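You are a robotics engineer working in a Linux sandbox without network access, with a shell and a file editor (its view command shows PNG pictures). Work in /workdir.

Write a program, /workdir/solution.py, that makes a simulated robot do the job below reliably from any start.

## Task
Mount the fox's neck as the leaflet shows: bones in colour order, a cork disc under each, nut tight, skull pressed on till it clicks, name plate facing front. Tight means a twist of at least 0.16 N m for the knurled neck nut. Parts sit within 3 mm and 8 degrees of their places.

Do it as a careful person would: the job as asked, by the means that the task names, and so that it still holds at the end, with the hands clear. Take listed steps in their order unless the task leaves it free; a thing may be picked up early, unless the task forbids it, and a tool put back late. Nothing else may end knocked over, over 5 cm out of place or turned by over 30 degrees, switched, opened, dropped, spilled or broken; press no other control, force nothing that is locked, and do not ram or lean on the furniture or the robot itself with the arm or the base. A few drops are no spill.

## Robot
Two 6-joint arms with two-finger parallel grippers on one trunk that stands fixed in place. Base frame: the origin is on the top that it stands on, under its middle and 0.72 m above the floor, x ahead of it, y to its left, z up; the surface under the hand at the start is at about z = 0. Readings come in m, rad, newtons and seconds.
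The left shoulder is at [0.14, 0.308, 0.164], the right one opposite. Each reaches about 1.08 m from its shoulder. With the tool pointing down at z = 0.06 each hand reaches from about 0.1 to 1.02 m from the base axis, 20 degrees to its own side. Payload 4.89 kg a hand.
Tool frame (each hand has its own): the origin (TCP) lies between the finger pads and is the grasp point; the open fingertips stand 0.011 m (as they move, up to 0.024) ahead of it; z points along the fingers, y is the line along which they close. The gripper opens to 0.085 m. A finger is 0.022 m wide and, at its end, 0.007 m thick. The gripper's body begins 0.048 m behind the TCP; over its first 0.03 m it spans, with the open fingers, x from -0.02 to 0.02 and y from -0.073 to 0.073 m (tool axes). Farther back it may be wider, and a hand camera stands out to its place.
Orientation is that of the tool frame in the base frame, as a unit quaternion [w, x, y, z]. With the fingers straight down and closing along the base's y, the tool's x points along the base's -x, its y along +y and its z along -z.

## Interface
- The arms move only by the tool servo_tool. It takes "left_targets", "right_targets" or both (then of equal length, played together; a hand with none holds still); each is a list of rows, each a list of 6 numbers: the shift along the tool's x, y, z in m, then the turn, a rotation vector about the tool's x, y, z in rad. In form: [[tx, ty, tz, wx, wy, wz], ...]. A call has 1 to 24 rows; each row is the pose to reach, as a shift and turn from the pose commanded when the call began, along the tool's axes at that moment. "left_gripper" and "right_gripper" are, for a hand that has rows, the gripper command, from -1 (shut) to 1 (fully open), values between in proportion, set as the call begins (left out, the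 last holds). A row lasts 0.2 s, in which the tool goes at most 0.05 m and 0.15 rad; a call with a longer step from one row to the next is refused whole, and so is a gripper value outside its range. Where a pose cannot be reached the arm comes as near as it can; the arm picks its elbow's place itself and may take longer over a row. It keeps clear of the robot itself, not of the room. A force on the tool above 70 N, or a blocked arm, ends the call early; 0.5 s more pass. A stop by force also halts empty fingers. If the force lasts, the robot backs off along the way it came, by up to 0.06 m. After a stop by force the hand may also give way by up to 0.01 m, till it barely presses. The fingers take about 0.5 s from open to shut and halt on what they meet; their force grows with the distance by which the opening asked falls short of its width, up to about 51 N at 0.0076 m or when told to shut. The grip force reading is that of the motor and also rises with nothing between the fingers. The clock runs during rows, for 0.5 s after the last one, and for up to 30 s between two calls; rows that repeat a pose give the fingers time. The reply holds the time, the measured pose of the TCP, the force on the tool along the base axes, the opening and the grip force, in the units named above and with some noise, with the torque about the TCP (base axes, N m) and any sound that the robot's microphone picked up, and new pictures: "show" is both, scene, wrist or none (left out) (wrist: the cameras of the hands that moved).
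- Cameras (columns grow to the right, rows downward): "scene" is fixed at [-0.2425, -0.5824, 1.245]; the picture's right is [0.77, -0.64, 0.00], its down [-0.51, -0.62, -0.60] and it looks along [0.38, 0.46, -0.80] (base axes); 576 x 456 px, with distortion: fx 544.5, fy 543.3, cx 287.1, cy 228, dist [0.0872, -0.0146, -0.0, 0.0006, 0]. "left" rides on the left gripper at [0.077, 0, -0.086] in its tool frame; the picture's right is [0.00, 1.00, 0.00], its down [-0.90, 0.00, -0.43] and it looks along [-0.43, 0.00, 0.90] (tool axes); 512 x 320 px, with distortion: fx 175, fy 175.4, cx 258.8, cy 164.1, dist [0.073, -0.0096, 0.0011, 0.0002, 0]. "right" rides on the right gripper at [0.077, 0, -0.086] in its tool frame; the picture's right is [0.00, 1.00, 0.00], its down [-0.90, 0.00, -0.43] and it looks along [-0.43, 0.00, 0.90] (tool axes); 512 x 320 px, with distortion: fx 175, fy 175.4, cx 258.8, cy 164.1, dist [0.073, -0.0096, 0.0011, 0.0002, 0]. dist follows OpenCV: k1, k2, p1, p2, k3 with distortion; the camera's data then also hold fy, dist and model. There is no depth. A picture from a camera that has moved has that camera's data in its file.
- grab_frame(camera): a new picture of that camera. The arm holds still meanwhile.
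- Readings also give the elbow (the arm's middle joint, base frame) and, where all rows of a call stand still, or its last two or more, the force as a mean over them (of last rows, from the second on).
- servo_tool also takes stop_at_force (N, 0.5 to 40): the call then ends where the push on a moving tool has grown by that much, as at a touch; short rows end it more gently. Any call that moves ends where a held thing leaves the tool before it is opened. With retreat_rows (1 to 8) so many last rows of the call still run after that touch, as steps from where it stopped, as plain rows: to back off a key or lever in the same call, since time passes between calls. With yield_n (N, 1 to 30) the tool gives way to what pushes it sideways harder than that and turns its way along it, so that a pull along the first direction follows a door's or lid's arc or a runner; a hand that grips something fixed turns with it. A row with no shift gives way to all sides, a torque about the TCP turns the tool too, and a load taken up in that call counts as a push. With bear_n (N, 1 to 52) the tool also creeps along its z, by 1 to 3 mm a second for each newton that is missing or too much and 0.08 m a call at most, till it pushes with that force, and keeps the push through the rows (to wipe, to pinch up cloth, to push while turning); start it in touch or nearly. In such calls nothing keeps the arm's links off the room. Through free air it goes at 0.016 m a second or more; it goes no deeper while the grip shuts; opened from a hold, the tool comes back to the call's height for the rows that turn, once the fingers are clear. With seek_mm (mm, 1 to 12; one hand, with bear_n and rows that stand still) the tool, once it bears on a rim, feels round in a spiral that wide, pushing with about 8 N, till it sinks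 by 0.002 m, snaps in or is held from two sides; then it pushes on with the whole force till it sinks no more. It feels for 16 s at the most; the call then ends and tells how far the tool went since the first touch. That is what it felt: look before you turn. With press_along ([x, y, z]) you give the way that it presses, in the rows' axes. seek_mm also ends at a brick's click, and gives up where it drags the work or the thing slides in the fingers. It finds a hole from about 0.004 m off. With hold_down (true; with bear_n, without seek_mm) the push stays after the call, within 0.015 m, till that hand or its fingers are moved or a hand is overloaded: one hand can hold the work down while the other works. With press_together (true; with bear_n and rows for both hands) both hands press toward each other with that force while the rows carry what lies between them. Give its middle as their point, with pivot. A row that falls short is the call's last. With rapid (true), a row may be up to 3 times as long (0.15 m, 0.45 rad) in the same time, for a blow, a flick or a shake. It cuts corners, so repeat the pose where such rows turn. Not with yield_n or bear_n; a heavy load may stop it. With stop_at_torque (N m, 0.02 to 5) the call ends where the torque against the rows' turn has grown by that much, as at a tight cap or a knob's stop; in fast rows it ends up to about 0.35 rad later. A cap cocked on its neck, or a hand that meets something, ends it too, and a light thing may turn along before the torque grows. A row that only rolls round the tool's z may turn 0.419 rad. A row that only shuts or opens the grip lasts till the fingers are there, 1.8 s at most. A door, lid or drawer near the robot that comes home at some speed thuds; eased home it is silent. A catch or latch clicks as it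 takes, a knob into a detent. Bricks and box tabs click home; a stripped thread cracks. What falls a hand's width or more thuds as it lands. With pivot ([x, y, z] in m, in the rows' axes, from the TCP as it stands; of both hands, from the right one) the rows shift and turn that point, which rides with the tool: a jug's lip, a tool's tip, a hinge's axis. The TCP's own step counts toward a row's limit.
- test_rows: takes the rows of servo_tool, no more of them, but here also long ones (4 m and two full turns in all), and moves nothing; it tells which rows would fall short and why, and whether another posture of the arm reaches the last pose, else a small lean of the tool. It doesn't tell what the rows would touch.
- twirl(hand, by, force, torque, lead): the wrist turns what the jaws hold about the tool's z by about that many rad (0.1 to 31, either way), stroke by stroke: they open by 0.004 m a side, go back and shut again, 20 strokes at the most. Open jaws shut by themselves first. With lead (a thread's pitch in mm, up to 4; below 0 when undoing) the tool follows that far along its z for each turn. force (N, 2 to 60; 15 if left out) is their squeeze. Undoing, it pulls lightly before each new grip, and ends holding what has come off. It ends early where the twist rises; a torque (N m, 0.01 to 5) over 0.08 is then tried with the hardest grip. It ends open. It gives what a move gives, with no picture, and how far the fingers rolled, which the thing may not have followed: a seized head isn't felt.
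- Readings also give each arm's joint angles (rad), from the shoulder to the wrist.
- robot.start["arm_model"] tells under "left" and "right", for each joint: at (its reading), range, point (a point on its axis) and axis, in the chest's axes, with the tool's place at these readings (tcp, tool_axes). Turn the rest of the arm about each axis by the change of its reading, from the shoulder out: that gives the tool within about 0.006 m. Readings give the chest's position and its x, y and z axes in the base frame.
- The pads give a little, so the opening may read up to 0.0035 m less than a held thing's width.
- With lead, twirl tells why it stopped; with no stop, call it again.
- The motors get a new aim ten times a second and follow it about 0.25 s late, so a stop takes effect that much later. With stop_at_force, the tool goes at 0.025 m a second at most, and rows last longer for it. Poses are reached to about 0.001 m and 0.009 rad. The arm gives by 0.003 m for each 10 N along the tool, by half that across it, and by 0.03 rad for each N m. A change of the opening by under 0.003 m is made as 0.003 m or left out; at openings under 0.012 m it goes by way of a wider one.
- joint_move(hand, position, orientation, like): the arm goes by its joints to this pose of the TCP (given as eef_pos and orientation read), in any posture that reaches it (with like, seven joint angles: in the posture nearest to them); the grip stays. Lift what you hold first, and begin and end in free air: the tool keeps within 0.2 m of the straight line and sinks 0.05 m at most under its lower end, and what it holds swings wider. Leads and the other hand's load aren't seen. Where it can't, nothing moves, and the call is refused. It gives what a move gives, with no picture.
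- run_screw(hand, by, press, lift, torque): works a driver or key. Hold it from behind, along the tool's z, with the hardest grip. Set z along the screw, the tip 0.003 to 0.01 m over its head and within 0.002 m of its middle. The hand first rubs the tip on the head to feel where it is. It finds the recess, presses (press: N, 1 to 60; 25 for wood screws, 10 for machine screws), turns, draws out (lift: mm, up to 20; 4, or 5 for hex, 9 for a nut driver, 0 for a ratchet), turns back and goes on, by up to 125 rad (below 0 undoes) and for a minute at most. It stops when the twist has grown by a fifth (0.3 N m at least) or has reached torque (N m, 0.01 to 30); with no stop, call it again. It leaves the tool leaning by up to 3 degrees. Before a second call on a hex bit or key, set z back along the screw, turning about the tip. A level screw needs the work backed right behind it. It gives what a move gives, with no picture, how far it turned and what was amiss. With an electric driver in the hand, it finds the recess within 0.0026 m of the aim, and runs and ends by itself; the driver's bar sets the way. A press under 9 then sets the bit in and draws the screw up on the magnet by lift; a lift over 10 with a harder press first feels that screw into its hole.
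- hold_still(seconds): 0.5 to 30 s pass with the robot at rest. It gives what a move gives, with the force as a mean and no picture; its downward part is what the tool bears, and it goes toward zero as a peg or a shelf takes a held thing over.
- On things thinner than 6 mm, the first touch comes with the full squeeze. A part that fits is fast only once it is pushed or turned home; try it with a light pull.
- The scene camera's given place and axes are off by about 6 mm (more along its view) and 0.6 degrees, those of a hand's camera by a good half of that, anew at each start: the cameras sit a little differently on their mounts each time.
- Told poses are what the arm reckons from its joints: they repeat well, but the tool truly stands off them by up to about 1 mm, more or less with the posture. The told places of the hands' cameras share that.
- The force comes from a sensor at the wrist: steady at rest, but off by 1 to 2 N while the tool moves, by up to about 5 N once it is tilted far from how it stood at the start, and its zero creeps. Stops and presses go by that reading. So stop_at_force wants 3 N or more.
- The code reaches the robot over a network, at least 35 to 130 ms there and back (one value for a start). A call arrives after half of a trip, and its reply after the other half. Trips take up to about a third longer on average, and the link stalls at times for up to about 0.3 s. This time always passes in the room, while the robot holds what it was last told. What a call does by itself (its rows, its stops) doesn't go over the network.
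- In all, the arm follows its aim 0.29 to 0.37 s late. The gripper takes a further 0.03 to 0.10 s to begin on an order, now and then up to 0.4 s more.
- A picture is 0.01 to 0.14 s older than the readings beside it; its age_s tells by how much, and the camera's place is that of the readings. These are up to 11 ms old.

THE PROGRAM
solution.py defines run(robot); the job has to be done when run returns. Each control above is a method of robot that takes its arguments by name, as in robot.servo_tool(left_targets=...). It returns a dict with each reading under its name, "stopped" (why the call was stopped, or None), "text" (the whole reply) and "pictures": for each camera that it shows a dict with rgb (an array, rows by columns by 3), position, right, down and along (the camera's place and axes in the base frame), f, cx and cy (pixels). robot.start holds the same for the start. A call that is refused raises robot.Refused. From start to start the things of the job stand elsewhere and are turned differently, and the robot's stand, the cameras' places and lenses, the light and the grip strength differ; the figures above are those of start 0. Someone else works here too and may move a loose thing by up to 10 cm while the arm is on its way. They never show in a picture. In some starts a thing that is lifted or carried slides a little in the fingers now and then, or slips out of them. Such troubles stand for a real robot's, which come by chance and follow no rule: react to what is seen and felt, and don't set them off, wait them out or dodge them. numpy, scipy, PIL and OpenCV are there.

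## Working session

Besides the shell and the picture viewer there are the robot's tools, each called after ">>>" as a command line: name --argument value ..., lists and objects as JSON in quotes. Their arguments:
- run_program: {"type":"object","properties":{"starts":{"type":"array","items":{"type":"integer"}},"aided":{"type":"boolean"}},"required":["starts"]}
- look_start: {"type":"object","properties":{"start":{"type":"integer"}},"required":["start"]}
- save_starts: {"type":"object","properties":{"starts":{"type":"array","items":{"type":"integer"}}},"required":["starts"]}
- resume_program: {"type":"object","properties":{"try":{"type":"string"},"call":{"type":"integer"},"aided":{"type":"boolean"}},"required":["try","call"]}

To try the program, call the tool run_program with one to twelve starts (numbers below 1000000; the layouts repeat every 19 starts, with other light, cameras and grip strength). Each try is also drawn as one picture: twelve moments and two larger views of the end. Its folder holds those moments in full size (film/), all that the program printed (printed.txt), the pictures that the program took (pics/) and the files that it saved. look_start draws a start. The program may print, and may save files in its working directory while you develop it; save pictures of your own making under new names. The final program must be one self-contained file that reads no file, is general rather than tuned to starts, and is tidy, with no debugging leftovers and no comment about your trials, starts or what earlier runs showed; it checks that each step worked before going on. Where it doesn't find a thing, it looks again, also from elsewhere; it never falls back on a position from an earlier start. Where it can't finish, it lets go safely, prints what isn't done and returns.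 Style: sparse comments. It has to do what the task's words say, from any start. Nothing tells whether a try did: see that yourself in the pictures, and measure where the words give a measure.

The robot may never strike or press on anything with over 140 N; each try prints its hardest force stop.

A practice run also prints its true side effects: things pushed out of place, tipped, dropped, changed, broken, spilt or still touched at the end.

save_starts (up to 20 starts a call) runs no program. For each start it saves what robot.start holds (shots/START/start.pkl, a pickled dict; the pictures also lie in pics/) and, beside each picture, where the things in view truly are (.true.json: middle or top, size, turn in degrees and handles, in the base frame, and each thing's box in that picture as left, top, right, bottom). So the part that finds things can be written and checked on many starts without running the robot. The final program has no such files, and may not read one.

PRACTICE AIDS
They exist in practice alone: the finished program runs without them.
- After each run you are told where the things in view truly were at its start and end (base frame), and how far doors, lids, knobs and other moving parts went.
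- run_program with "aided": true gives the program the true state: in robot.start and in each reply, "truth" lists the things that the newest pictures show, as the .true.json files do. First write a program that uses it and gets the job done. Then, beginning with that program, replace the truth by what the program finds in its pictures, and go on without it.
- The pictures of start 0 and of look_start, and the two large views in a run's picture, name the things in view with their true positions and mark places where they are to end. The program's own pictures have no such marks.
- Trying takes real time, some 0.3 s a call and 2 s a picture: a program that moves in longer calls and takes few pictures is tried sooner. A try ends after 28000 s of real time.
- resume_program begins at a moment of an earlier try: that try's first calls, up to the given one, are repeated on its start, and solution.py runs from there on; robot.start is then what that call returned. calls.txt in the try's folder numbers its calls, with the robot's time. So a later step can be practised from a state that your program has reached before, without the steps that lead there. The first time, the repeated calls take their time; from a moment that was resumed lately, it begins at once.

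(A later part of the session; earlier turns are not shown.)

```bash
cd /workdir && cat src/f_arm.py src/g_scene.py src/h_grasp.py
```

```text
# Moving one arm.

OPEN = 0.085
JOINT_STEP = np.radians(0.1)
CAMERA = np.array([0.076, 0.0, -0.086])


def camera_at(point, yaw, tilt):
    return pose(point, hand_axes(yaw, tilt)) @ pose(-CAMERA)


class Arm:
    def __init__(self, cell, side):
        self.cell, self.side = cell, side
        chest = pose(cell.reply['chest position'], np.array(cell.reply['chest axes']).T)
        self.linkage = Linkage(cell.reply['arm_model'][side], chest)
        self.aim, self.opening = self.pose, OPEN
        self.mount, self.board_colour = np.zeros(6), np.full(3, 0.4)
        self.part = self.grasp = self.in_hand = self.plinth = None

    def reading(self, name):
        return np.array(self.cell.reply[f'{self.side}_{name}'], float)

    @property
    def pose(self):
        q = self.reading('orientation')
        return pose(self.reading('eef_pos'), Rotation.from_quat(np.roll(q, -1)).as_matrix())

    @property
    def joints(self):
        return self.reading('joint angles')[self.linkage.real]

    @property
    def force(self):
        return self.reading('contact_force')

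    @property
    def twist(self):
        return self.reading('wrist_torque')[2]

    @property
    def part_pose(self):
        return self.pose @ self.in_hand

    def corrected(self, view):
        return view.correct(nudged(np.eye(4), self.mount), self.board_colour, self.cell.scene)

    def look(self):
        frame = self.cell.robot.grab_frame(camera=self.side)
        keep_view(self, frame)  #dbg
        return self.corrected(View(frame['pictures'][self.side], self.pose, float(self.reading('gripper_width'))))

    def send(self, poses, opening=None, **options):
        """One call of servo_tool. Returns why it was stopped, if it was."""
        steps = [inv(self.aim) @ T for T in poses]
        options[self.side + '_targets'] = [np.r_[T[:3, 3], rotvec(T[:3, :3])].tolist() for T in steps]
        if opening is not None:
            self.opening = float(np.clip(opening, 0, OPEN))
            options[self.side + '_gripper'] = 2 * self.opening / OPEN - 1
        reply = self.cell.reply = self.cell.robot.servo_tool(**options)
        self.cell.clicked |= any(line.startswith('heard') and 'snap' in line for line in reply['text'].split('\n'))
        if "on the row's line" in reply['text']:
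            way = poses[-1][:3, 3] - self.aim[:3, 3]
            self.aim = blend(self.aim, poses[-1], (self.pose - self.aim)[:3, 3] @ way / max(way @ way, 1e-9))
        else:
            self.aim = self.pose if reply['stopped'] or 'bear_n' in options else poses[-1]
        trace(self, poses, options)  #dbg
        if self.part and not self.has_part():
            part, self.part = self.part, None
            self.cell.scene.note_slip(part, self.part_pose)
            raise Trouble('it slipped out of the fingers')
        return reply['stopped']

    def has_part(self):
        return 'left the tool' not in self.cell.reply['text'] and self.reading('gripper_width') > self.opening + 0.0015

    def follow(self, poses, opening=None, step=0.04, **options):
        """Goes through poses by straight lines; returns why it was stopped, if it was."""
        rows = []
        for A, B in zip([self.aim] + poses, poses):
            distance, turn = gap(A, B)
            count = int(max(distance / step, turn / 0.125)) + 1
            rows += [blend(A, B, (i + 1) / count) for i in range(count)]
        rows.append(rows[-1])
        while rows:
            far = [gap(self.aim, T)[1] > 1.8 for T in rows[:24]] + [True]
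            count = max(far.index(True), 1)
            stopped = self.send(rows[:count], opening, **options)
            if stopped:
                return stopped
            rows, opening = rows[count:], None
        return None

    def try_move(self, poses, opening=None, step=0.04):
        """A move through free air; returns whether the arm got there."""
        if self.follow(poses, opening, step):
            raise Missed(f'the {self.side} arm met something')
        distance, turn = gap(self.pose, poses[-1])
        arrived = distance < 0.012 and turn < 0.06
        close = distance < 0.002 and turn < 0.012
        self.aim = blend(self.aim, self.pose, 0.35) if close else self.pose
        if arrived and not close:
            self.follow(poses[-1:])
        if not arrived: note('SHORT', distance * 1e3, turn, self.joints)  #dbg
        return arrived

    def move(self, *poses, opening=None, step=0.04):
        if not self.try_move(list(poses), opening, step):
            raise Trouble(f'the {self.side} arm did not get where it should')

    def feel(self, shift, force, step=0.005):
        """A slow straight move that ends at a touch; returns whether it touched."""
        return bool(self.follow([moved(self.aim, shift)], step=max(step, norm(shift) / 22), stop_at_force=force))

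    def seek(self, force, radius):
        """Bears down with the held part and feels round for the place where it sinks."""
        self.send([self.aim] * 3, bear_n=force, seek_mm=radius / MM)

    def grip(self, opening):
        self.send([self.aim] * 3, opening)

    def twirl(self, turns, torque):
        """Turns what lies between the fingers along its thread; returns whether it grew tight."""
        self.cell.reply = self.cell.robot.twirl(hand=self.side, by=2 * np.pi * turns, force=15, torque=torque,
                                                lead=np.sign(turns) * THREAD_PITCH / MM)
        self.aim = self.pose
        note('twirl', self.pose[:3, 3] * 1e3, self.cell.reply.get('fingers rolled'), self.cell.reply['stopped'])  #dbg
        return bool(self.cell.reply['stopped'])

    def withdraw(self):
        """Backs the fingers away from what is between them."""
        self.move(self.aim @ pose((0, 0, -0.02)), self.aim @ pose((0, 0, -0.06)), step=0.02)

    def release(self):
        self.part = None
        self.grip(max(self.opening, self.grasp.opening))
        self.withdraw()

    def settle(self, part_pose):
        """Brings the held part to a pose more exactly, by whole steps of the joints' encoders."""
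        choices = np.array(list(itertools.product((0, 1, -1, 2, -2), repeat=6)))
        weights = 1 / np.array([0.00015, 0.00015, 0.001, 0.005, 0.005, 0.008])
        for _ in range(3):
            now = self.part_pose
            error = np.r_[part_pose[:3, 3] - now[:3, 3], rotvec(part_pose[:3, :3] @ now[:3, :3].T)]
            note('settle', error * 1e3)  #dbg
            if norm(error[:2]) < 0.0003 and np.abs(error * weights)[2:].max() < 2:
                break
            J = self.linkage.jacobian(self.joints, now[:3, 3]) * JOINT_STEP
            steps = choices + np.round(np.linalg.solve(J, error))
            best = steps[np.argmin(norm((steps @ J.T - error) * weights) ** 2 + 0.3 * np.count_nonzero(steps, 1))]
            q = self.joints
            change = inv(self.linkage.forward(q)) @ self.linkage.forward(q + best * JOINT_STEP)
            self.follow([self.aim @ change])

    def balls(self, opening=None):
        balls = hand_balls(self.opening if opening is None else opening)
        return np.r_[balls, carried(self.in_hand, part_balls(self.part))] if self.part else balls

    def measurer(self, without=()):
        """A function that tells how much room the arm has at some joint angles."""
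        other = next(arm for arm in self.cell.arms if arm is not self)
        other_balls = np.concatenate(other.linkage.balls(other.joints, other.balls()))
        boxes = self.cell.scene.obstacles(without)
        return lambda q, balls: -1 if q is None else self.linkage.room(q, balls, boxes, other_balls)

    def route(self, goal, opening=None):
        """Poses that lead to a goal as directly as the things around allow, or None."""
        room, balls = self.measurer(), self.balls(max(self.opening, opening or 0))
        first, last = self.joints, self.linkage.inverse(goal)
        at_first, at_last = room(first, balls), room(last, balls)
        if at_last < 0.001:
            return None

        def free(q, margin=0.007):
            away = norm(q - first)
            least = min(margin, max(min(at_first, at_last) - 0.002, 0), at_first - 0.002 + 0.03 * away)
            return room(q, balls) >= least and (away < 0.15 or self.linkage.keeps_posture(q))

        def upright(T, height, margin=0.007):
            """Joint angles at the top of a free upright line over a pose, or None."""
            line = [self.linkage.inverse(moved(T, UP * rise)) for rise in np.linspace(0, max(height - T[2, 3], 0), 6)]
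            return line[-1] if all(q is not None and free(q, margin) for q in line[1:]) else None

        clear = self.aim[2, 3] + 0.03 * (at_first < 0)
        for margin, height in itertools.product((0.02, 0.007), (0, 0.15, 0.22, 0.3, 0.36, 0.44)):
            corners = upright(self.aim, max(height, clear), margin), upright(goal, height, margin)
            if all(q is not None for q in corners) and all(free(q, margin) for q in sweep(*corners[::-1])):
                return self.strides(corners) + [goal]
        top = upright(self.aim, clear)
        corners = detour(first if top is None else top, last, free)
        note('detour', corners and len(corners), goal[:3, 3] * 1e3)  #dbg
        return corners and self.strides(corners) + [goal]

    def strides(self, corners):
        """Tool poses along straight sweeps of the joints, each about one row from the last."""
        route = []
        for a, b in zip(corners, corners[1:]):
            poses = [self.linkage.forward(q) for q in sweep(a, b)]
            ends = np.cumsum([0] + [max(d / 0.039, t / 0.12) for d, t in map(gap, poses, poses[1:])])
            shares = np.interp(np.linspace(0, ends[-1], int(ends[-1] * 1.05) + 2), ends, np.linspace(0, 1, len(ends)))
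            route += [self.linkage.forward(a + share * (b - a)) for share in shares]
        return route

    def try_travel(self, goal, opening=None):
        route = self.route(goal, opening)
        return bool(route) and self.try_move(route, opening)

    def travel(self, goal, opening=None):
        if not self.try_travel(goal, opening):
            raise Trouble(f'the {self.side} arm finds no free way')


# What is where.

SURE = 0.55
TRUNK = [(np.eye(4), [block(0.09, 0.05, 0, 0.14, (-0.02, 0))]),
         (pose((0, 0, 0.11), rot((0, -0.23, 0))), [block(0.035, 0.035, 0, 1.0)])]
SEARCHED = BOARD_HALF + 0.1
UNSEEN_THINGS = [block(0.2, 0.6, 0, 0.24, (0.56, 0)), block(0.3, 0.09, 0, 0.24, (0.45, 0))]
# The leaflet leans back from the board's far edge.
LEAFLET = pose((BOARD_HALF[0] + 0.01, 0, -BOARD_TOP), rot((0, 0.62, 0))), block(0.05, 0.6, 0, 0.335, (0.05, 0))
STEPS = [COLLAR, PLATE] + [part for neck_bone in BONES for part in (DISC, neck_bone)] + [NUT, SKULL]


class Thing:
    """A part at a pose. sure is how well it was seen; at 0 it has to be looked at from all sides."""

    def __init__(self, part, T, sure=1.0):
        self.part, self.T, self.sure = part, T, sure

    @property
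    def middle(self):
        return put(self.T, self.part.core.mean(0))

    @property
    def upright(self):
        return lean_of(self.T) < (0.3 if self.part is SKULL else 0.05)


class Scene:
    def __init__(self):
        self.board = self.plinth = None
        self.loose, self.stands, self.mounted, self.misses = [], [], [], []

    def seat(self, part):
        """Where the next part belongs, in the plinth's frame."""
        if part is PLATE:
            return flat(*SLOT_FLOOR, np.pi / 2)
        if part is SKULL:
            return flat(*ROD_FOOT[:2], ROD_LENGTH - SOCKET_DEPTH, np.pi / 2)
        return flat(*ROD_FOOT[:2], sum(t.part.height for t in self.mounted if t.part is not PLATE), -np.pi / 2)

    def mount(self, part):
        self.mounted.append(Thing(part, self.seat(part)))

    def from_rod(self, T):
        return norm((T[:3, 3] - put(self.plinth, ROD_FOOT))[:2])

    def note_slip(self, part, T):
        """Notes where to look first for a part that slipped; it may have fallen into its place."""
        seat = self.plinth @ self.seat(part)
        if norm((T - seat)[:2, 3]) > 0.015:
            self.loose.append(Thing(part, moved(T, UP * (self.floor(T[:3, 3]) - put(T, part.points)[:, 2].min())), 0))
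        elif part is SKULL:
            self.loose.append(Thing(part, seat @ pose(R=rot((0, 0.15, 0))), 0))
        else:
            self.mount(part)

    def shapes(self, without=()):
        """The things that stand on the board and the plinth, other than the stands."""
        shapes = [(t.T, t.part.solids) for t in self.loose if t not in without]
        shapes += [(self.plinth @ t.T, t.part.solids) for t in self.mounted]
        return shapes + [(self.plinth, [block(0.0035, 0.0035, 0, ROD_LENGTH, ROD_FOOT[:2])])]

    def fixtures(self):
        return TRUNK + [(self.board @ LEAFLET[0], [LEAFLET[1]])]

    def obstacles(self, without=()):
        if self.plinth is None:
            return Boxes(TRUNK + [(np.eye(4), UNSEEN_THINGS)])
        # The plinth is taken a little low, so that the fingers may work on its top.
        plinth = moved(self.plinth, -UP * 0.003), PLINTH.solids
        overlooked = [(t.T, t.part.solids) for t in self.misses if self.missing(t.part)]
        return Boxes(self.fixtures() + [plinth] + [(t.T, STANDS[t.part][1]) for t in self.stands]
                     + self.shapes(without) + overlooked)

    def stand_under(self, part, T):
        reach = 0.04 if part is SKULL else 0.008
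        return next((t for t in self.stands if t.part is part and lean_of(T) < 0.2
                     and norm((t.T - T)[:2, 3]) < reach and abs(t.T[2, 3] - T[2, 3]) < 0.003), None)

    def floor(self, points):
        return np.select([covers(self.plinth, PLINTH_HALF, points), covers(self.board, BOARD_HALF, points)],
                         [BOARD_TOP + PLINTH_HEIGHT, BOARD_TOP])

    def of_kind(self, part):
        return [t for t in self.loose if t.part is part]

    def missing(self, part):
        return STEPS.count(part) - sum(t.part is part for t in self.loose + self.mounted)

    def taken(self, part, T):
        """Whether another thing is known to be where a part was sighted."""
        return (Boxes(self.shapes()[:-1] + self.fixtures()).reach(Thing(part, T).middle) < 0.001
                or any(norm((t.T - T)[:2, 3]) < 0.018 for t in self.of_kind(part)))

    def doubt(self, part, T):
        """What speaks against a sighting: the times that the part was sought there in vain."""
        return 0.12 * sum(t.part is part and norm(t.middle - Thing(part, T).middle) < 0.015 for t in self.misses)

    def add(self, part, T, sure):
        if self.missing(part) and not self.taken(part, T):
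            note('found', part.name, T[:3, 3] * 1e3, 'yaw %.0f lean %.0f sure %.2f' % (np.degrees(yaw_of(T)), np.degrees(lean_of(T)), sure))  #dbg
            self.loose.append(Thing(part, T, sure))
            return True
        return False

    def find_stands(self, views):
        """Finds the things that wait on stands, and so the stands."""
        for part in (SKULL, PLATE, DISC):
            if any(t.part is part for t in self.stands + self.loose + self.mounted):
                continue
            places = grid(self.board, BOARD_HALF, BOARD_TOP + STANDS[part][0])
            found = locate(views, PLATE_TOP if part is PLATE else part, places, 30 if part is DISC else 16)
            if part is PLATE:
                found = best_first((score + max(match(view, HOLDER, T) for view in views) - 0.15,
                                    T @ flat(0, 0, 0, np.pi * (T[:3, 0] @ self.plinth[:3, 1] < 0))) for score, T in found)
            note('stand', part.name, [round(float(f[0]), 2) for f in found[:10]])  #dbg
            for score, T in found:
                if score > SURE and self.add(part, T, score):
                    self.stands.append(Thing(part, T))

    def sightings(self, views, part, rests, region, half):
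        """Poses in a region at which a part is seen to rest on something, with their scores, best first."""
        found, count = [], 3 if max(half) < 0.1 else 6 if part.period else 24
        for z in (BOARD_TOP + PLINTH_HEIGHT, BOARD_TOP, 0):
            places = grid(region, half, z)
            allowed = np.abs(self.floor(places) - z) < MM
            for rest in rests if allowed.any() else []:
                found += [(score, T @ rest) for score, T in locate(views, part.lying(rest), places, count, allowed)]
        if part in STANDS:
            places = grid(region, half, BOARD_TOP + STANDS[part][0])
            found += [(score + 0.05, T) for score, T in locate(views, PLATE_TOP if part is PLATE else part, places, count)
                      if self.stand_under(part, T)]
        if part in BONES:
            places = grid(self.plinth @ pose(ROD_FOOT), (0.03, 0.03), self.plinth[2, 3] + SQUARE_LENGTH)
            found += [(score, T) for score, T in locate(views, part, places, 1) if self.from_rod(T) < 0.005]
        return best_first((score - self.doubt(part, T), T) for score, T in found if not self.taken(part, T))

    def recheck(self, views, reach=np.inf):
        """Measures the loose things near the cameras anew, and notes those that have changed."""
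        for thing in [t for t in self.loose if not (t.part is PLATE and t.upright)]:
            fits = [slide([v], thing.part, thing.T, (5, 3, 2, 1.5)) for v in views
                    if norm((v.T - thing.T)[:2, 3]) < reach and in_sight(v, thing.part, thing.T) > 0.85]
            if not fits:
                continue
            T, score = max(fits, key=lambda f: f[1])
            if score < 0.5: note('doubt', thing.part.name, thing.T[:3, 3] * 1e3, '%.2f' % score)  #dbg
            if score < 0.2:
                self.loose.remove(thing)
            elif score < (0.65 if thing.upright else 0.45) * thing.sure:
                thing.sure = 0
            else:
                thing.T = T

    def find_missing(self, views, trusted=False):
        """Adds the missing parts that the views clearly show."""
        for part in dict.fromkeys(STEPS):
            if self.missing(part) and part is not PLATE:
                for score, T in self.sightings(views, part, part.rests[:1], self.board, SEARCHED):
                    if score > SURE + 0.05:
                        self.add(part, T, score * trusted)

    def leads(self, views, part):
        """What may be a missing part, lying any way up; the likeliest first."""
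        stands = Boxes([(t.T, STANDS[t.part][1]) for t in self.stands] + [(self.plinth, [SLOT_FRAME])])
        found = self.sightings(views, part, part.rests[:2], self.board, SEARCHED)
        found = best_first((score - 0.15 * (stands.reach(Thing(part, T).middle) < 0.004), T)
                           for score, T in found if score > 0.25 and covers(self.board, SEARCHED, T[:3, 3]))
        note('leads', [(round(float(s), 2), T[:3, 3] * 1e3) for s, T in found[:5]])  #dbg
        return [Thing(part, T, 0) for _, T in found]

    def identify(self, views, thing):
        """Finds out how a thing lies, or notes that it is not there."""
        part = thing.part
        self.loose = [t for t in self.loose if t is not thing]
        guesses = [T for _, T in self.sightings(views, part, part.rests, flat(*thing.middle), (0.05, 0.05))[:8]]
        guesses += [thing.T] * bool(thing.middle[2] > 0.08)
        shapes = [PLATE_TOP if part is PLATE and self.stand_under(part, T) else part for T in guesses]
        fits = [slide(views, shape, T, (5, 3, 2, 1.5))[::-1] for shape, T in zip(shapes, guesses)]
        if not any(score > 0.75 for score, _ in fits):
            askew = [refine(views, part, T, [0.006] * 3 + [0.3] * 3, (9, 7, 5, 4, 3, 2, 1.5)) for T in guesses]
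            fits += [(score - 0.06, T) for T, score in askew
                     if put(T, part.points)[:, 2].min() > self.floor(put(T, part.points)).min() - 0.003]
        if part is PLATE:
            fits = [(score, plate_way_round(views, T, thing.T)) for score, T in fits]
            fits = [(score + 0.3 * label_seen(views, T), T) for score, T in fits]
        note('identify', part.name, [(round(float(s), 2), int(np.degrees(lean_of(T)))) for s, T in fits])  #dbg
        for score, T in best_first((score - self.doubt(part, T), T) for score, T in fits):
            if score > 0.42 and self.add(part, T, score):
                return
        self.misses.append(thing)
        self.find_missing(views)

    def sight_last(self, views):
        """The part that was mounted last, as the views show it near its place, or None."""
        part, seat = self.mounted[-1].part, self.plinth @ self.mounted[-1].T
        if part is PLATE: note('label at seat %.2f' % label_seen(views, seat))  #dbg
        if part is PLATE and label_seen(views, seat) > 0.2:
            return Thing(part, seat)
        if part is DISC:
            under = next(t.part for t in self.mounted[-2::-1] if t.part is not PLATE)
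            colour = colour_at(views, put(seat, drum((0.0075, DISC.height), (0.0105, DISC.height))))
            note('cork %.2f %.2f' % (DISC.colour_fit(colour), under.colour_fit(colour)))  #dbg
            if DISC.colour_fit(colour) > max(under.colour_fit(colour), 0.15):
                return Thing(part, seat)
        spread = [0.001, 0.001, 0.004 if part is NUT else 0.001, 0, 0, 0.1 * bool(part.period)]
        T, score = refine(views, PLATE_TOP if part is PLATE else part, seat, spread, (6, 4, 3, 2, 1.5))
        note('sight', part.name, len(views), (T - seat)[:3, 3] * 1e3, np.degrees(rotvec((inv(seat) @ T)[:3, :3])), '%.2f' % score)  #dbg
        if score < 0.25:
            return None
        return Thing(part, plate_way_round(views, T, seat) if part is PLATE else T, score)


# Ways to hold a thing and to lay it down.

TILT = 0.87  # The lean at which the hand and its camera pass beside the rod.
HOVER = 0.06


class Grasp:
    """The tool's pose in a part's frame, and how wide the part is between the pads."""

    def __init__(self, part, T, width):
        self.T, self.width = T, width
        self.opening = min(width + (0.026 if part is SKULL or width < 0.01 else 0.01), OPEN)


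def mounting_grasp(part, turn, tilt, lowest=-np.inf):
    """With no turn, the wrist is toward the part's -x."""
    R = hand_axes(np.pi + turn, tilt)
    finger_end = np.array([-0.011 if tilt else 0, 0, fingertip(part.width)])
    return Grasp(part, pose(np.r_[part.grip[:2], max(part.low, lowest)] - R @ finger_end, R), part.width)


def loose_grasps(thing, floor):
    """Grasps that close along a level line, for a thing that lies any way up."""
    part, core = thing.part, put(thing.T, thing.part.core)
    yaws = []
    for axis in thing.T[:3, part.axes].T:
        if abs(axis[2]) < 0.95:
            yaws += [np.arctan2(axis[1], axis[0]), np.arctan2(-axis[1], -axis[0])]
        elif not part.period:
            yaws += list(np.radians(range(0, 360, 30)))
    for inset, tilt, yaw in itertools.product((0.007, 0.003), (0, 0.45, -0.3, 0.8, -0.6, 1.05, 0.05, -0.05), yaws):
        R = hand_axes(yaw, tilt)
        across = core @ R[:, 1]
        pinched = (core[across > across.max() - MM].mean(0) + core[across < across.min() + MM].mean(0)) / 2
        lowest_corner = np.array([-0.011 * np.sign(tilt), 0, fingertip(np.ptp(across))])
        T = pose(pinched, R) @ pose(np.array([-np.sign(tilt), 0, 1]) * inset - lowest_corner)
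        lift = max(floor - put(T, lowest_corner)[2], 0)
        if lift < 0.0025:
            yield Grasp(part, inv(thing.T) @ moved(T, UP * lift), np.ptp(across))
    if part in BONES + [PLATE] and thing.upright:
        # A bone's body stands out above all wings, and the plate's top above the plinth.
        x, z, width = (0, 0.025, part.width) if part is PLATE else (-0.003, 0.0128, 0.021)
        for yaw in (0, np.pi):
            yield Grasp(part, pose((x, 0, z + fingertip(width)), hand_axes(yaw, 0)), width)


def ways_down(part, in_hand, opening):
    """Poses over the ground from which a held part may be let go, with their faults; the most upright first."""
    leans = itertools.product(np.radians(range(-60, 61, 15)), np.radians(range(-60, 61, 30)))
    balls, ways = carried(inv(in_hand), hand_balls(opening)), []
    for R in [np.eye(3)] + [hand_axes(0, tilt) @ rot((roll, 0, 0)) @ in_hand[:3, :3] for tilt, roll in leans]:
        hand = carried(part.resting(R), balls)
        drop = max(0, (hand[:, 3] + 0.008 * (hand[:, 3] > 0.01) - hand[:, 2]).max())
        if drop < (0.035 if part is COLLAR else 0.015):
            ways.append((lean_of(R) + 10 * drop, moved(part.resting(R), UP * drop)))
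    return sorted(ways, key=lambda way: way[0])
```

```bash
cd /workdir && cat src/i_cell.py src/j_handler.py
```

```text
# Looking about with both arms.

# Camera places (x, y, z, tilt) from which an arm looks the table over; y is toward its own side.
LOOKOUTS = [(0.39, 0.25, 0.39, 0.3), (0.39, 0.08, 0.44, 0.3), (0.24, 0.12, 0.42, 0.15), (0.47, 0.36, 0.42, 0.5)]


class Cell:
    def __init__(self, robot):
        self.robot, self.reply = robot, robot.start
        self.scene, self.clicked, self.doubted_at = Scene(), False, None
        self.arms = self.left, self.right = Arm(self, 'left'), Arm(self, 'right')

    def nearer_first(self, point):
        return self.arms if point[1] > 0 else self.arms[::-1]

    def rod_yaw(self, arm):
        """The hand's yaw for work at the rod, in the plinth's frame."""
        return 1.0 if arm is self.left else np.pi / 2

    def park(self, arm):
        x, y, yaw = (0.27, 0.49, 0.0) if arm is self.left else (0.35, -0.36, 1.2)
        goal = pose((x, y, 0.3), hand_axes(yaw, TILT))
        if gap(arm.pose, goal)[0] > 0.02:
            arm.travel(goal)

    def make_way(self, arm):
        self.park(self.left if arm is self.right else self.right)

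    def survey(self, arm, lookouts):
        views = []
        for x, y, z, tilt in lookouts:
            if arm.try_travel(camera_at((x, y if arm is self.left else -y, z), 0, tilt), OPEN):
                views.append(arm.look())
        return views

    def look_round(self, spot):
        """Close pictures of a spot from several sides."""
        views = []
        for arm in self.nearer_first(spot):
            self.make_way(arm)
            room, hand = arm.measurer(), hand_balls(OPEN)
            for yaw in (-2.1, 0, 2.1):
                places = (pose(spot, hand_axes(yaw, tilt)) @ pose(-UP * distance)
                          for distance in (0.08, 0.13, 0.19, 0.26) for tilt in (-0.3, 0, TILT, 0.4))
                if any(room(arm.linkage.inverse(place), hand) > 0.01 and arm.try_travel(place, OPEN) for place in places):
                    views.append(arm.look())
            if len(views) > 1:
                break
        return views

    def prepare(self):
        """Finds the board, the plinth and the parts, and calibrates both cameras."""
        for arm in self.arms:
            if self.scene.plinth is None:
                arm.move(moved(arm.aim, UP * max(0.33 - arm.aim[2, 3], 0)), opening=OPEN)
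            else:
                self.park(arm)
        views = {self.left: [], self.right: []}
        for lookouts in (LOOKOUTS[1::-1], LOOKOUTS[2:]):
            views[self.right] += self.survey(self.right, lookouts)
            views[self.left] += self.survey(self.left, lookouts)
            if self.find_furniture(views):
                break
            self.park(self.left)
        else:
            raise Trouble('the board and the plinth were not found')
        every = [arm.corrected(view) for arm in self.arms for view in views[arm]]
        untouched = not self.scene.stands
        self.scene.recheck(every)
        self.scene.find_stands(every)
        self.scene.find_missing(every, untouched)
        for arm in (self.right, self.left):
            self.make_way(arm)
            self.sight_rod(arm, views[arm])

    def find_furniture(self, views):
        every = views[self.left] + views[self.right]
        board = find_board(every)
        if board is None or not all(views.values()):
            return False
        self.scene.board = board
        for arm in self.arms:
            arm.board_colour = board_colour(views[arm], board)
            arm.mount = rough_mount(views[arm])
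            for view in views[arm]:
                arm.corrected(view)
        found = locate(every, PLINTH, grid(board, BOARD_HALF, BOARD_TOP + PLINTH_HEIGHT), 3)
        note('board', board[:3, 3] * 1e3, 'plinth', [(round(float(s), 2), T[:2, 3] * 1e3) for s, T in found])  #dbg
        if not found or found[0][0] < 0.35:
            return False
        self.scene.plinth = slot_in_front(every, found[0][1])
        return True

    def sight_rod(self, arm, far_views):
        """Measures the rod from close by, in the posture in which the arm works at it."""
        rod = self.scene.plinth @ flat(*ROD_FOOT, self.rod_yaw(arm))
        views = []
        for place in [(0.085, 0.035, 0.277), (0.085, -0.07, 0.277), (0.06, -0.01, 0.31)]:
            arm.travel(rod @ camera_at(place, 0, TILT), OPEN)
            views.append(arm.look())
        mount, plinth, share = calibrate(far_views, views, arm.mount, self.scene.plinth, self.scene.seat(DISC)[2, 3])
        note('calibrated', arm.side, mount * 1e3, put(plinth, ROD_FOOT) * 1e3, '%.2f' % share)  #dbg
        if share < 0.45:
            raise Trouble('the rod could not be measured')
        arm.mount, arm.plinth, self.scene.plinth = mount, plinth, plinth

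    def examine(self, thing):
        self.scene.identify(self.look_round(thing.middle), thing)

    def hunt(self, part):
        """Looks the table over for a missing part, and takes a close look at what might be it."""
        for lookouts in (LOOKOUTS[:2], LOOKOUTS[2:]):
            views = []
            for arm in self.arms:
                self.make_way(arm)
                views += self.survey(arm, lookouts)
            self.scene.recheck(views)
            self.scene.find_stands(views)
            self.scene.find_missing(views)
            for lead in [] if self.scene.of_kind(part) else self.scene.leads(views, part)[:3]:
                self.examine(lead)
                if self.scene.of_kind(part):
                    break
            if self.scene.of_kind(part):
                return
        raise Trouble(f'the {part.name} was not found')

    def whereabouts(self, part):
        """A loose part of this kind that has been seen well: first one on the plinth, then those on stands."""
        for _ in range(6):
            if not self.scene.of_kind(part):
                self.hunt(part)
            thing = max(self.scene.of_kind(part), key=lambda t: (
                self.scene.floor(t.middle), bool(self.scene.stand_under(part, t.T)), t.T[0, 3] + 0.3 * t.T[1, 3]))
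            if thing.sure:
                return thing
            self.examine(thing)
        raise Trouble(f'the {part.name} could not be made out')


# Picking things up and putting them down.

class Handler(Cell):
    def arm_for(self, part):
        return self.right if part in BONES + [NUT] else self.left

    def mounting_grasps(self, thing):
        """The grasps from which a thing can go straight to its place, the handiest first."""
        part = thing.part
        if not thing.upright:
            return []
        on_stand = self.scene.stand_under(part, thing.T)
        from_above = part in (PLATE, NUT, SKULL) or part is DISC and not on_stand
        liked = 0.6 if self.arm_for(part) is self.left else 0.0
        turns = liked - np.pi - yaw_of(thing.T) + np.radians(sorted(range(-165, 181, 15), key=abs))
        return [mounting_grasp(part, turn, 0 if from_above else TILT, -np.inf if on_stand else 0)
                for turn in ([0] if part.period else turns)]

    def rated(self, arm, thing, grasps, least=0.0025, without=None):
        """The grasps that leave the hand some room on its way down, each with that room (up to 7 mm)."""
        room, wide = arm.measurer([thing, without]), hand_balls(OPEN)
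        for grasp in grasps:
            narrow, spare = hand_balls(grasp.opening), 0.007
            for rise, balls, need in [(0, narrow, 0), (0.015, narrow, 0), (0.035, narrow, 0), (HOVER, wide, 0.01)]:
                if spare > least:
                    spare = min(spare, room(arm.linkage.inverse(moved(thing.T @ grasp.T, UP * rise)), balls) - need)
            if spare > least:
                yield spare, grasp

    def best_reached(self, thing, choices):
        """Of choices (cost, arm, grasp), the arm and grasp of the cheapest that has a way there."""
        for _, arm, grasp in sorted(choices, key=lambda choice: choice[0])[:6]:
            if arm.route(moved(thing.T @ grasp.T, UP * HOVER), OPEN):
                return arm, grasp
        return None

    def pick(self, part):
        """Gets a part into the hand that mounts it."""
        arm = self.arm_for(part)
        for _ in range(8):
            thing = self.whereabouts(part)
            self.make_way(arm)
            choice = self.best_reached(thing, [(-round(spare / 0.0015), arm, grasp) for spare, grasp
                                               in self.rated(arm, thing, self.mounting_grasps(thing))])
            if not choice:
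                self.lay_ready(thing)
            elif self.take(thing, *choice):
                return
        raise Trouble(f'the {part.name} could not be picked up')

    def lay_ready(self, thing, neighbours=7):
        """Moves a thing to a free place and stands it up, or else takes away what is in the way."""
        for arm in self.arms:
            self.park(arm)
        grasps, choices = list(loose_grasps(thing, self.scene.floor(thing.middle))), []
        for arm in self.nearer_first(thing.middle):
            for spare, grasp in self.rated(arm, thing, grasps, -0.0015):
                for fault, _ in ways_down(thing.part, inv(grasp.T), grasp.opening)[:1]:
                    choices.append((round(fault - 60 * spare + 2 * (spare < 0.001), 1), arm, grasp))
        choice = self.best_reached(thing, choices)
        if choice:
            note('lay ready', thing.part.name, choice[0].side, 'of', len(choices), 'width %.1f' % (choice[1].width * 1e3))  #dbg
            if self.take(thing, *choice):
                self.put_down(choice[0])
            return
        for other in sorted(self.scene.loose, key=lambda t: norm(t.middle - thing.middle))[1:1 + neighbours]:
            if any(any(self.rated(arm, thing, grasps, -0.0015, other)) for arm in self.arms):
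                self.lay_ready(other, 0) if other.sure else self.examine(other)
                return
        thing.sure = 0
        raise Trouble(f'the {thing.part.name} lies where no hand gets at it')

    def take(self, thing, arm, grasp):
        """Looks at a thing from above and picks it up; returns False if it is not as was thought."""
        part, expected = thing.part, thing.T
        arm.travel(moved(thing.T @ grasp.T, UP * HOVER), OPEN)
        views = [arm.look()]
        self.scene.recheck(views, 0.15)
        self.scene.find_missing(views)
        if thing in self.scene.loose and part in (SKULL, PLATE) and thing.upright:
            self.measure_closely(arm, thing, views)
        shift, turn = gap(thing.T, expected)
        if (thing not in self.scene.loose or not thing.sure or shift > 0.012 or turn > 0.4
                or not any(self.rated(arm, thing, [grasp], -0.002))):
            return False
        tool = thing.T @ grasp.T
        note('take', part.name, thing.T[:3, 3] * 1e3, np.degrees(rotvec(thing.T[:3, :3])), 'yaw %.2f tilt %.2f' % (wrap(np.arctan2(-tool[0, 1], tool[1, 1])), np.arcsin(tool[2, 0])))  #dbg
        arm.grasp, thing.sure = grasp, 0
        arm.move(moved(tool, UP * 0.05), moved(tool, UP * 0.035), opening=grasp.opening)
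        arm.feel(-UP * 0.027, 4)
        arm.feel(UP * (tool[2, 3] - arm.aim[2, 3]), 4, 0.002)
        if arm.pose[2, 3] > tool[2, 3] + 0.003:
            arm.withdraw()
            raise Trouble(f'the fingers met something on the way to the {part.name}')
        arm.grip(grasp.width - 0.007)
        if not arm.has_part() or abs(arm.reading('gripper_width') - grasp.width + MM) > 0.004:
            self.scene.misses.append(thing)
            arm.release()
            raise Trouble(f'the {part.name} did not sit in the fingers as it should')
        self.scene.loose.remove(thing)
        arm.part, arm.in_hand = part, inv(arm.pose) @ thing.T
        across = put(arm.in_hand, part.core)[:, 1]
        arm.in_hand[1, 3] -= (across.min() + across.max()) / 2
        if not part.period:
            arm.in_hand = arm.in_hand @ flat(0, 0, 0, np.arctan2(grasp.T[0, 1], -grasp.T[1, 1]))
        arm.move(moved(arm.aim, UP * 0.015), moved(arm.aim, UP * HOVER), step=0.01)
        return True

    def measure_closely(self, arm, thing, views):
        """Measures the skull or the standing plate from both sides."""
        hover = arm.aim
        for side in (1, -1):
            if any(arm.try_travel(moved(hover, hover[:3, 1] * side * way + UP * 0.01)) for way in (0.05, 0.03)):
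                views.append(arm.look())
        arm.travel(hover)
        if thing.part is SKULL:
            thing.T, score = refine(views, SKULL, thing.T, [0.003, 0.003, 0.002, 0.1, 0.1, 0.1], (6, 4, 3, 2, 1.5))
        else:
            shape = HOLDER if self.scene.stand_under(PLATE, thing.T) else PLATE
            T, score = refine(views, shape, thing.T, [0.003, 0.003, 0, 0, 0, 0.03], (4, 3, 2, 1.5))
            thing.T = plate_way_round(views, T, T)
        note('measured closely %.2f' % score)  #dbg
        if score < 0.3:
            thing.sure = 0

    def free_places(self, arm):
        """Poses in which the held part can be let go, such that it is then easy to take hold of."""
        part, user = arm.part, self.arm_for(arm.part)
        room, boxes, hand = arm.measurer(), self.scene.obstacles(), hand_balls(arm.grasp.opening)
        spots = [spot for spot in grid(self.scene.board, BOARD_HALF - 0.04, BOARD_TOP, 0.03).reshape(-1, 3)
                 if boxes.reach(spot) > 0.02]
        spots.sort(key=lambda spot: 0.1 * norm(spot - arm.part_pose[:3, 3]) - min(boxes.reach(spot), 0.08))
        yaws = yaw_of(self.scene.plinth @ self.scene.seat(part)) + np.radians(sorted(range(-150, 181, 30), key=abs))
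        for _, way in ways_down(part, arm.in_hand, arm.grasp.opening):
            cradles = [t.T for t in self.scene.stands if t.part is part is SKULL and lean_of(way) < 0.01]
            for T in itertools.chain(cradles, (flat(*spot, yaw) @ way for spot in spots for yaw in yaws)):
                tool, stood = T @ inv(arm.in_hand), Thing(part, flat(*T[:3, 3], yaw_of(T)))
                if (all(room(arm.linkage.inverse(moved(tool, UP * rise)), hand) > 0.004 for rise in (0, HOVER))
                        and (any(T is U for U in cradles) or boxes.distance(carried(T, part_balls(part))) > 0.012)
                        and (lean_of(T) > 0.6 or any(self.rated(user, stood, self.mounting_grasps(stood))))):
                    yield T

    def put_down(self, arm):
        for place in itertools.islice(self.free_places(arm), 10):
            note('put down', arm.part.name, place[:3, 3] * 1e3, 'yaw %.0f lean %.0f' % (np.degrees(yaw_of(place)), np.degrees(lean_of(place))))  #dbg
            if arm.try_travel(moved(place, UP * HOVER) @ inv(arm.in_hand)):
                return self.set_down(arm, HOVER)
        raise Trouble(f'there is no free place for the {arm.part.name}')

    def set_down(self, arm, height):
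        """Lowers the held part by about a height until it touches, and lets go."""
        if not arm.feel(-UP * (height - 0.008), 4):
            arm.feel(-UP * 0.014, 3.5, 0.0015)
        self.scene.loose.append(Thing(arm.part, arm.part_pose, 0))
        arm.release()

    def recover(self):
        """Frees both hands after a mishap."""
        for arm in self.arms:
            if gap(arm.aim, arm.pose)[0] > 0.002:
                arm.move(arm.pose)
            if arm.part:
                on_rod = self.scene.from_rod(arm.part_pose) < 0.02
                clear = self.scene.plinth[2, 3] + ROD_LENGTH + 0.02 if on_rod else 0.08
                arm.move(moved(arm.aim, UP * max(clear - arm.part_pose[2, 3], 0)), step=0.01)
                self.put_down(arm)
            elif arm.grasp and arm.measurer()(arm.joints, arm.balls()) < 0.006:
                arm.release()
```

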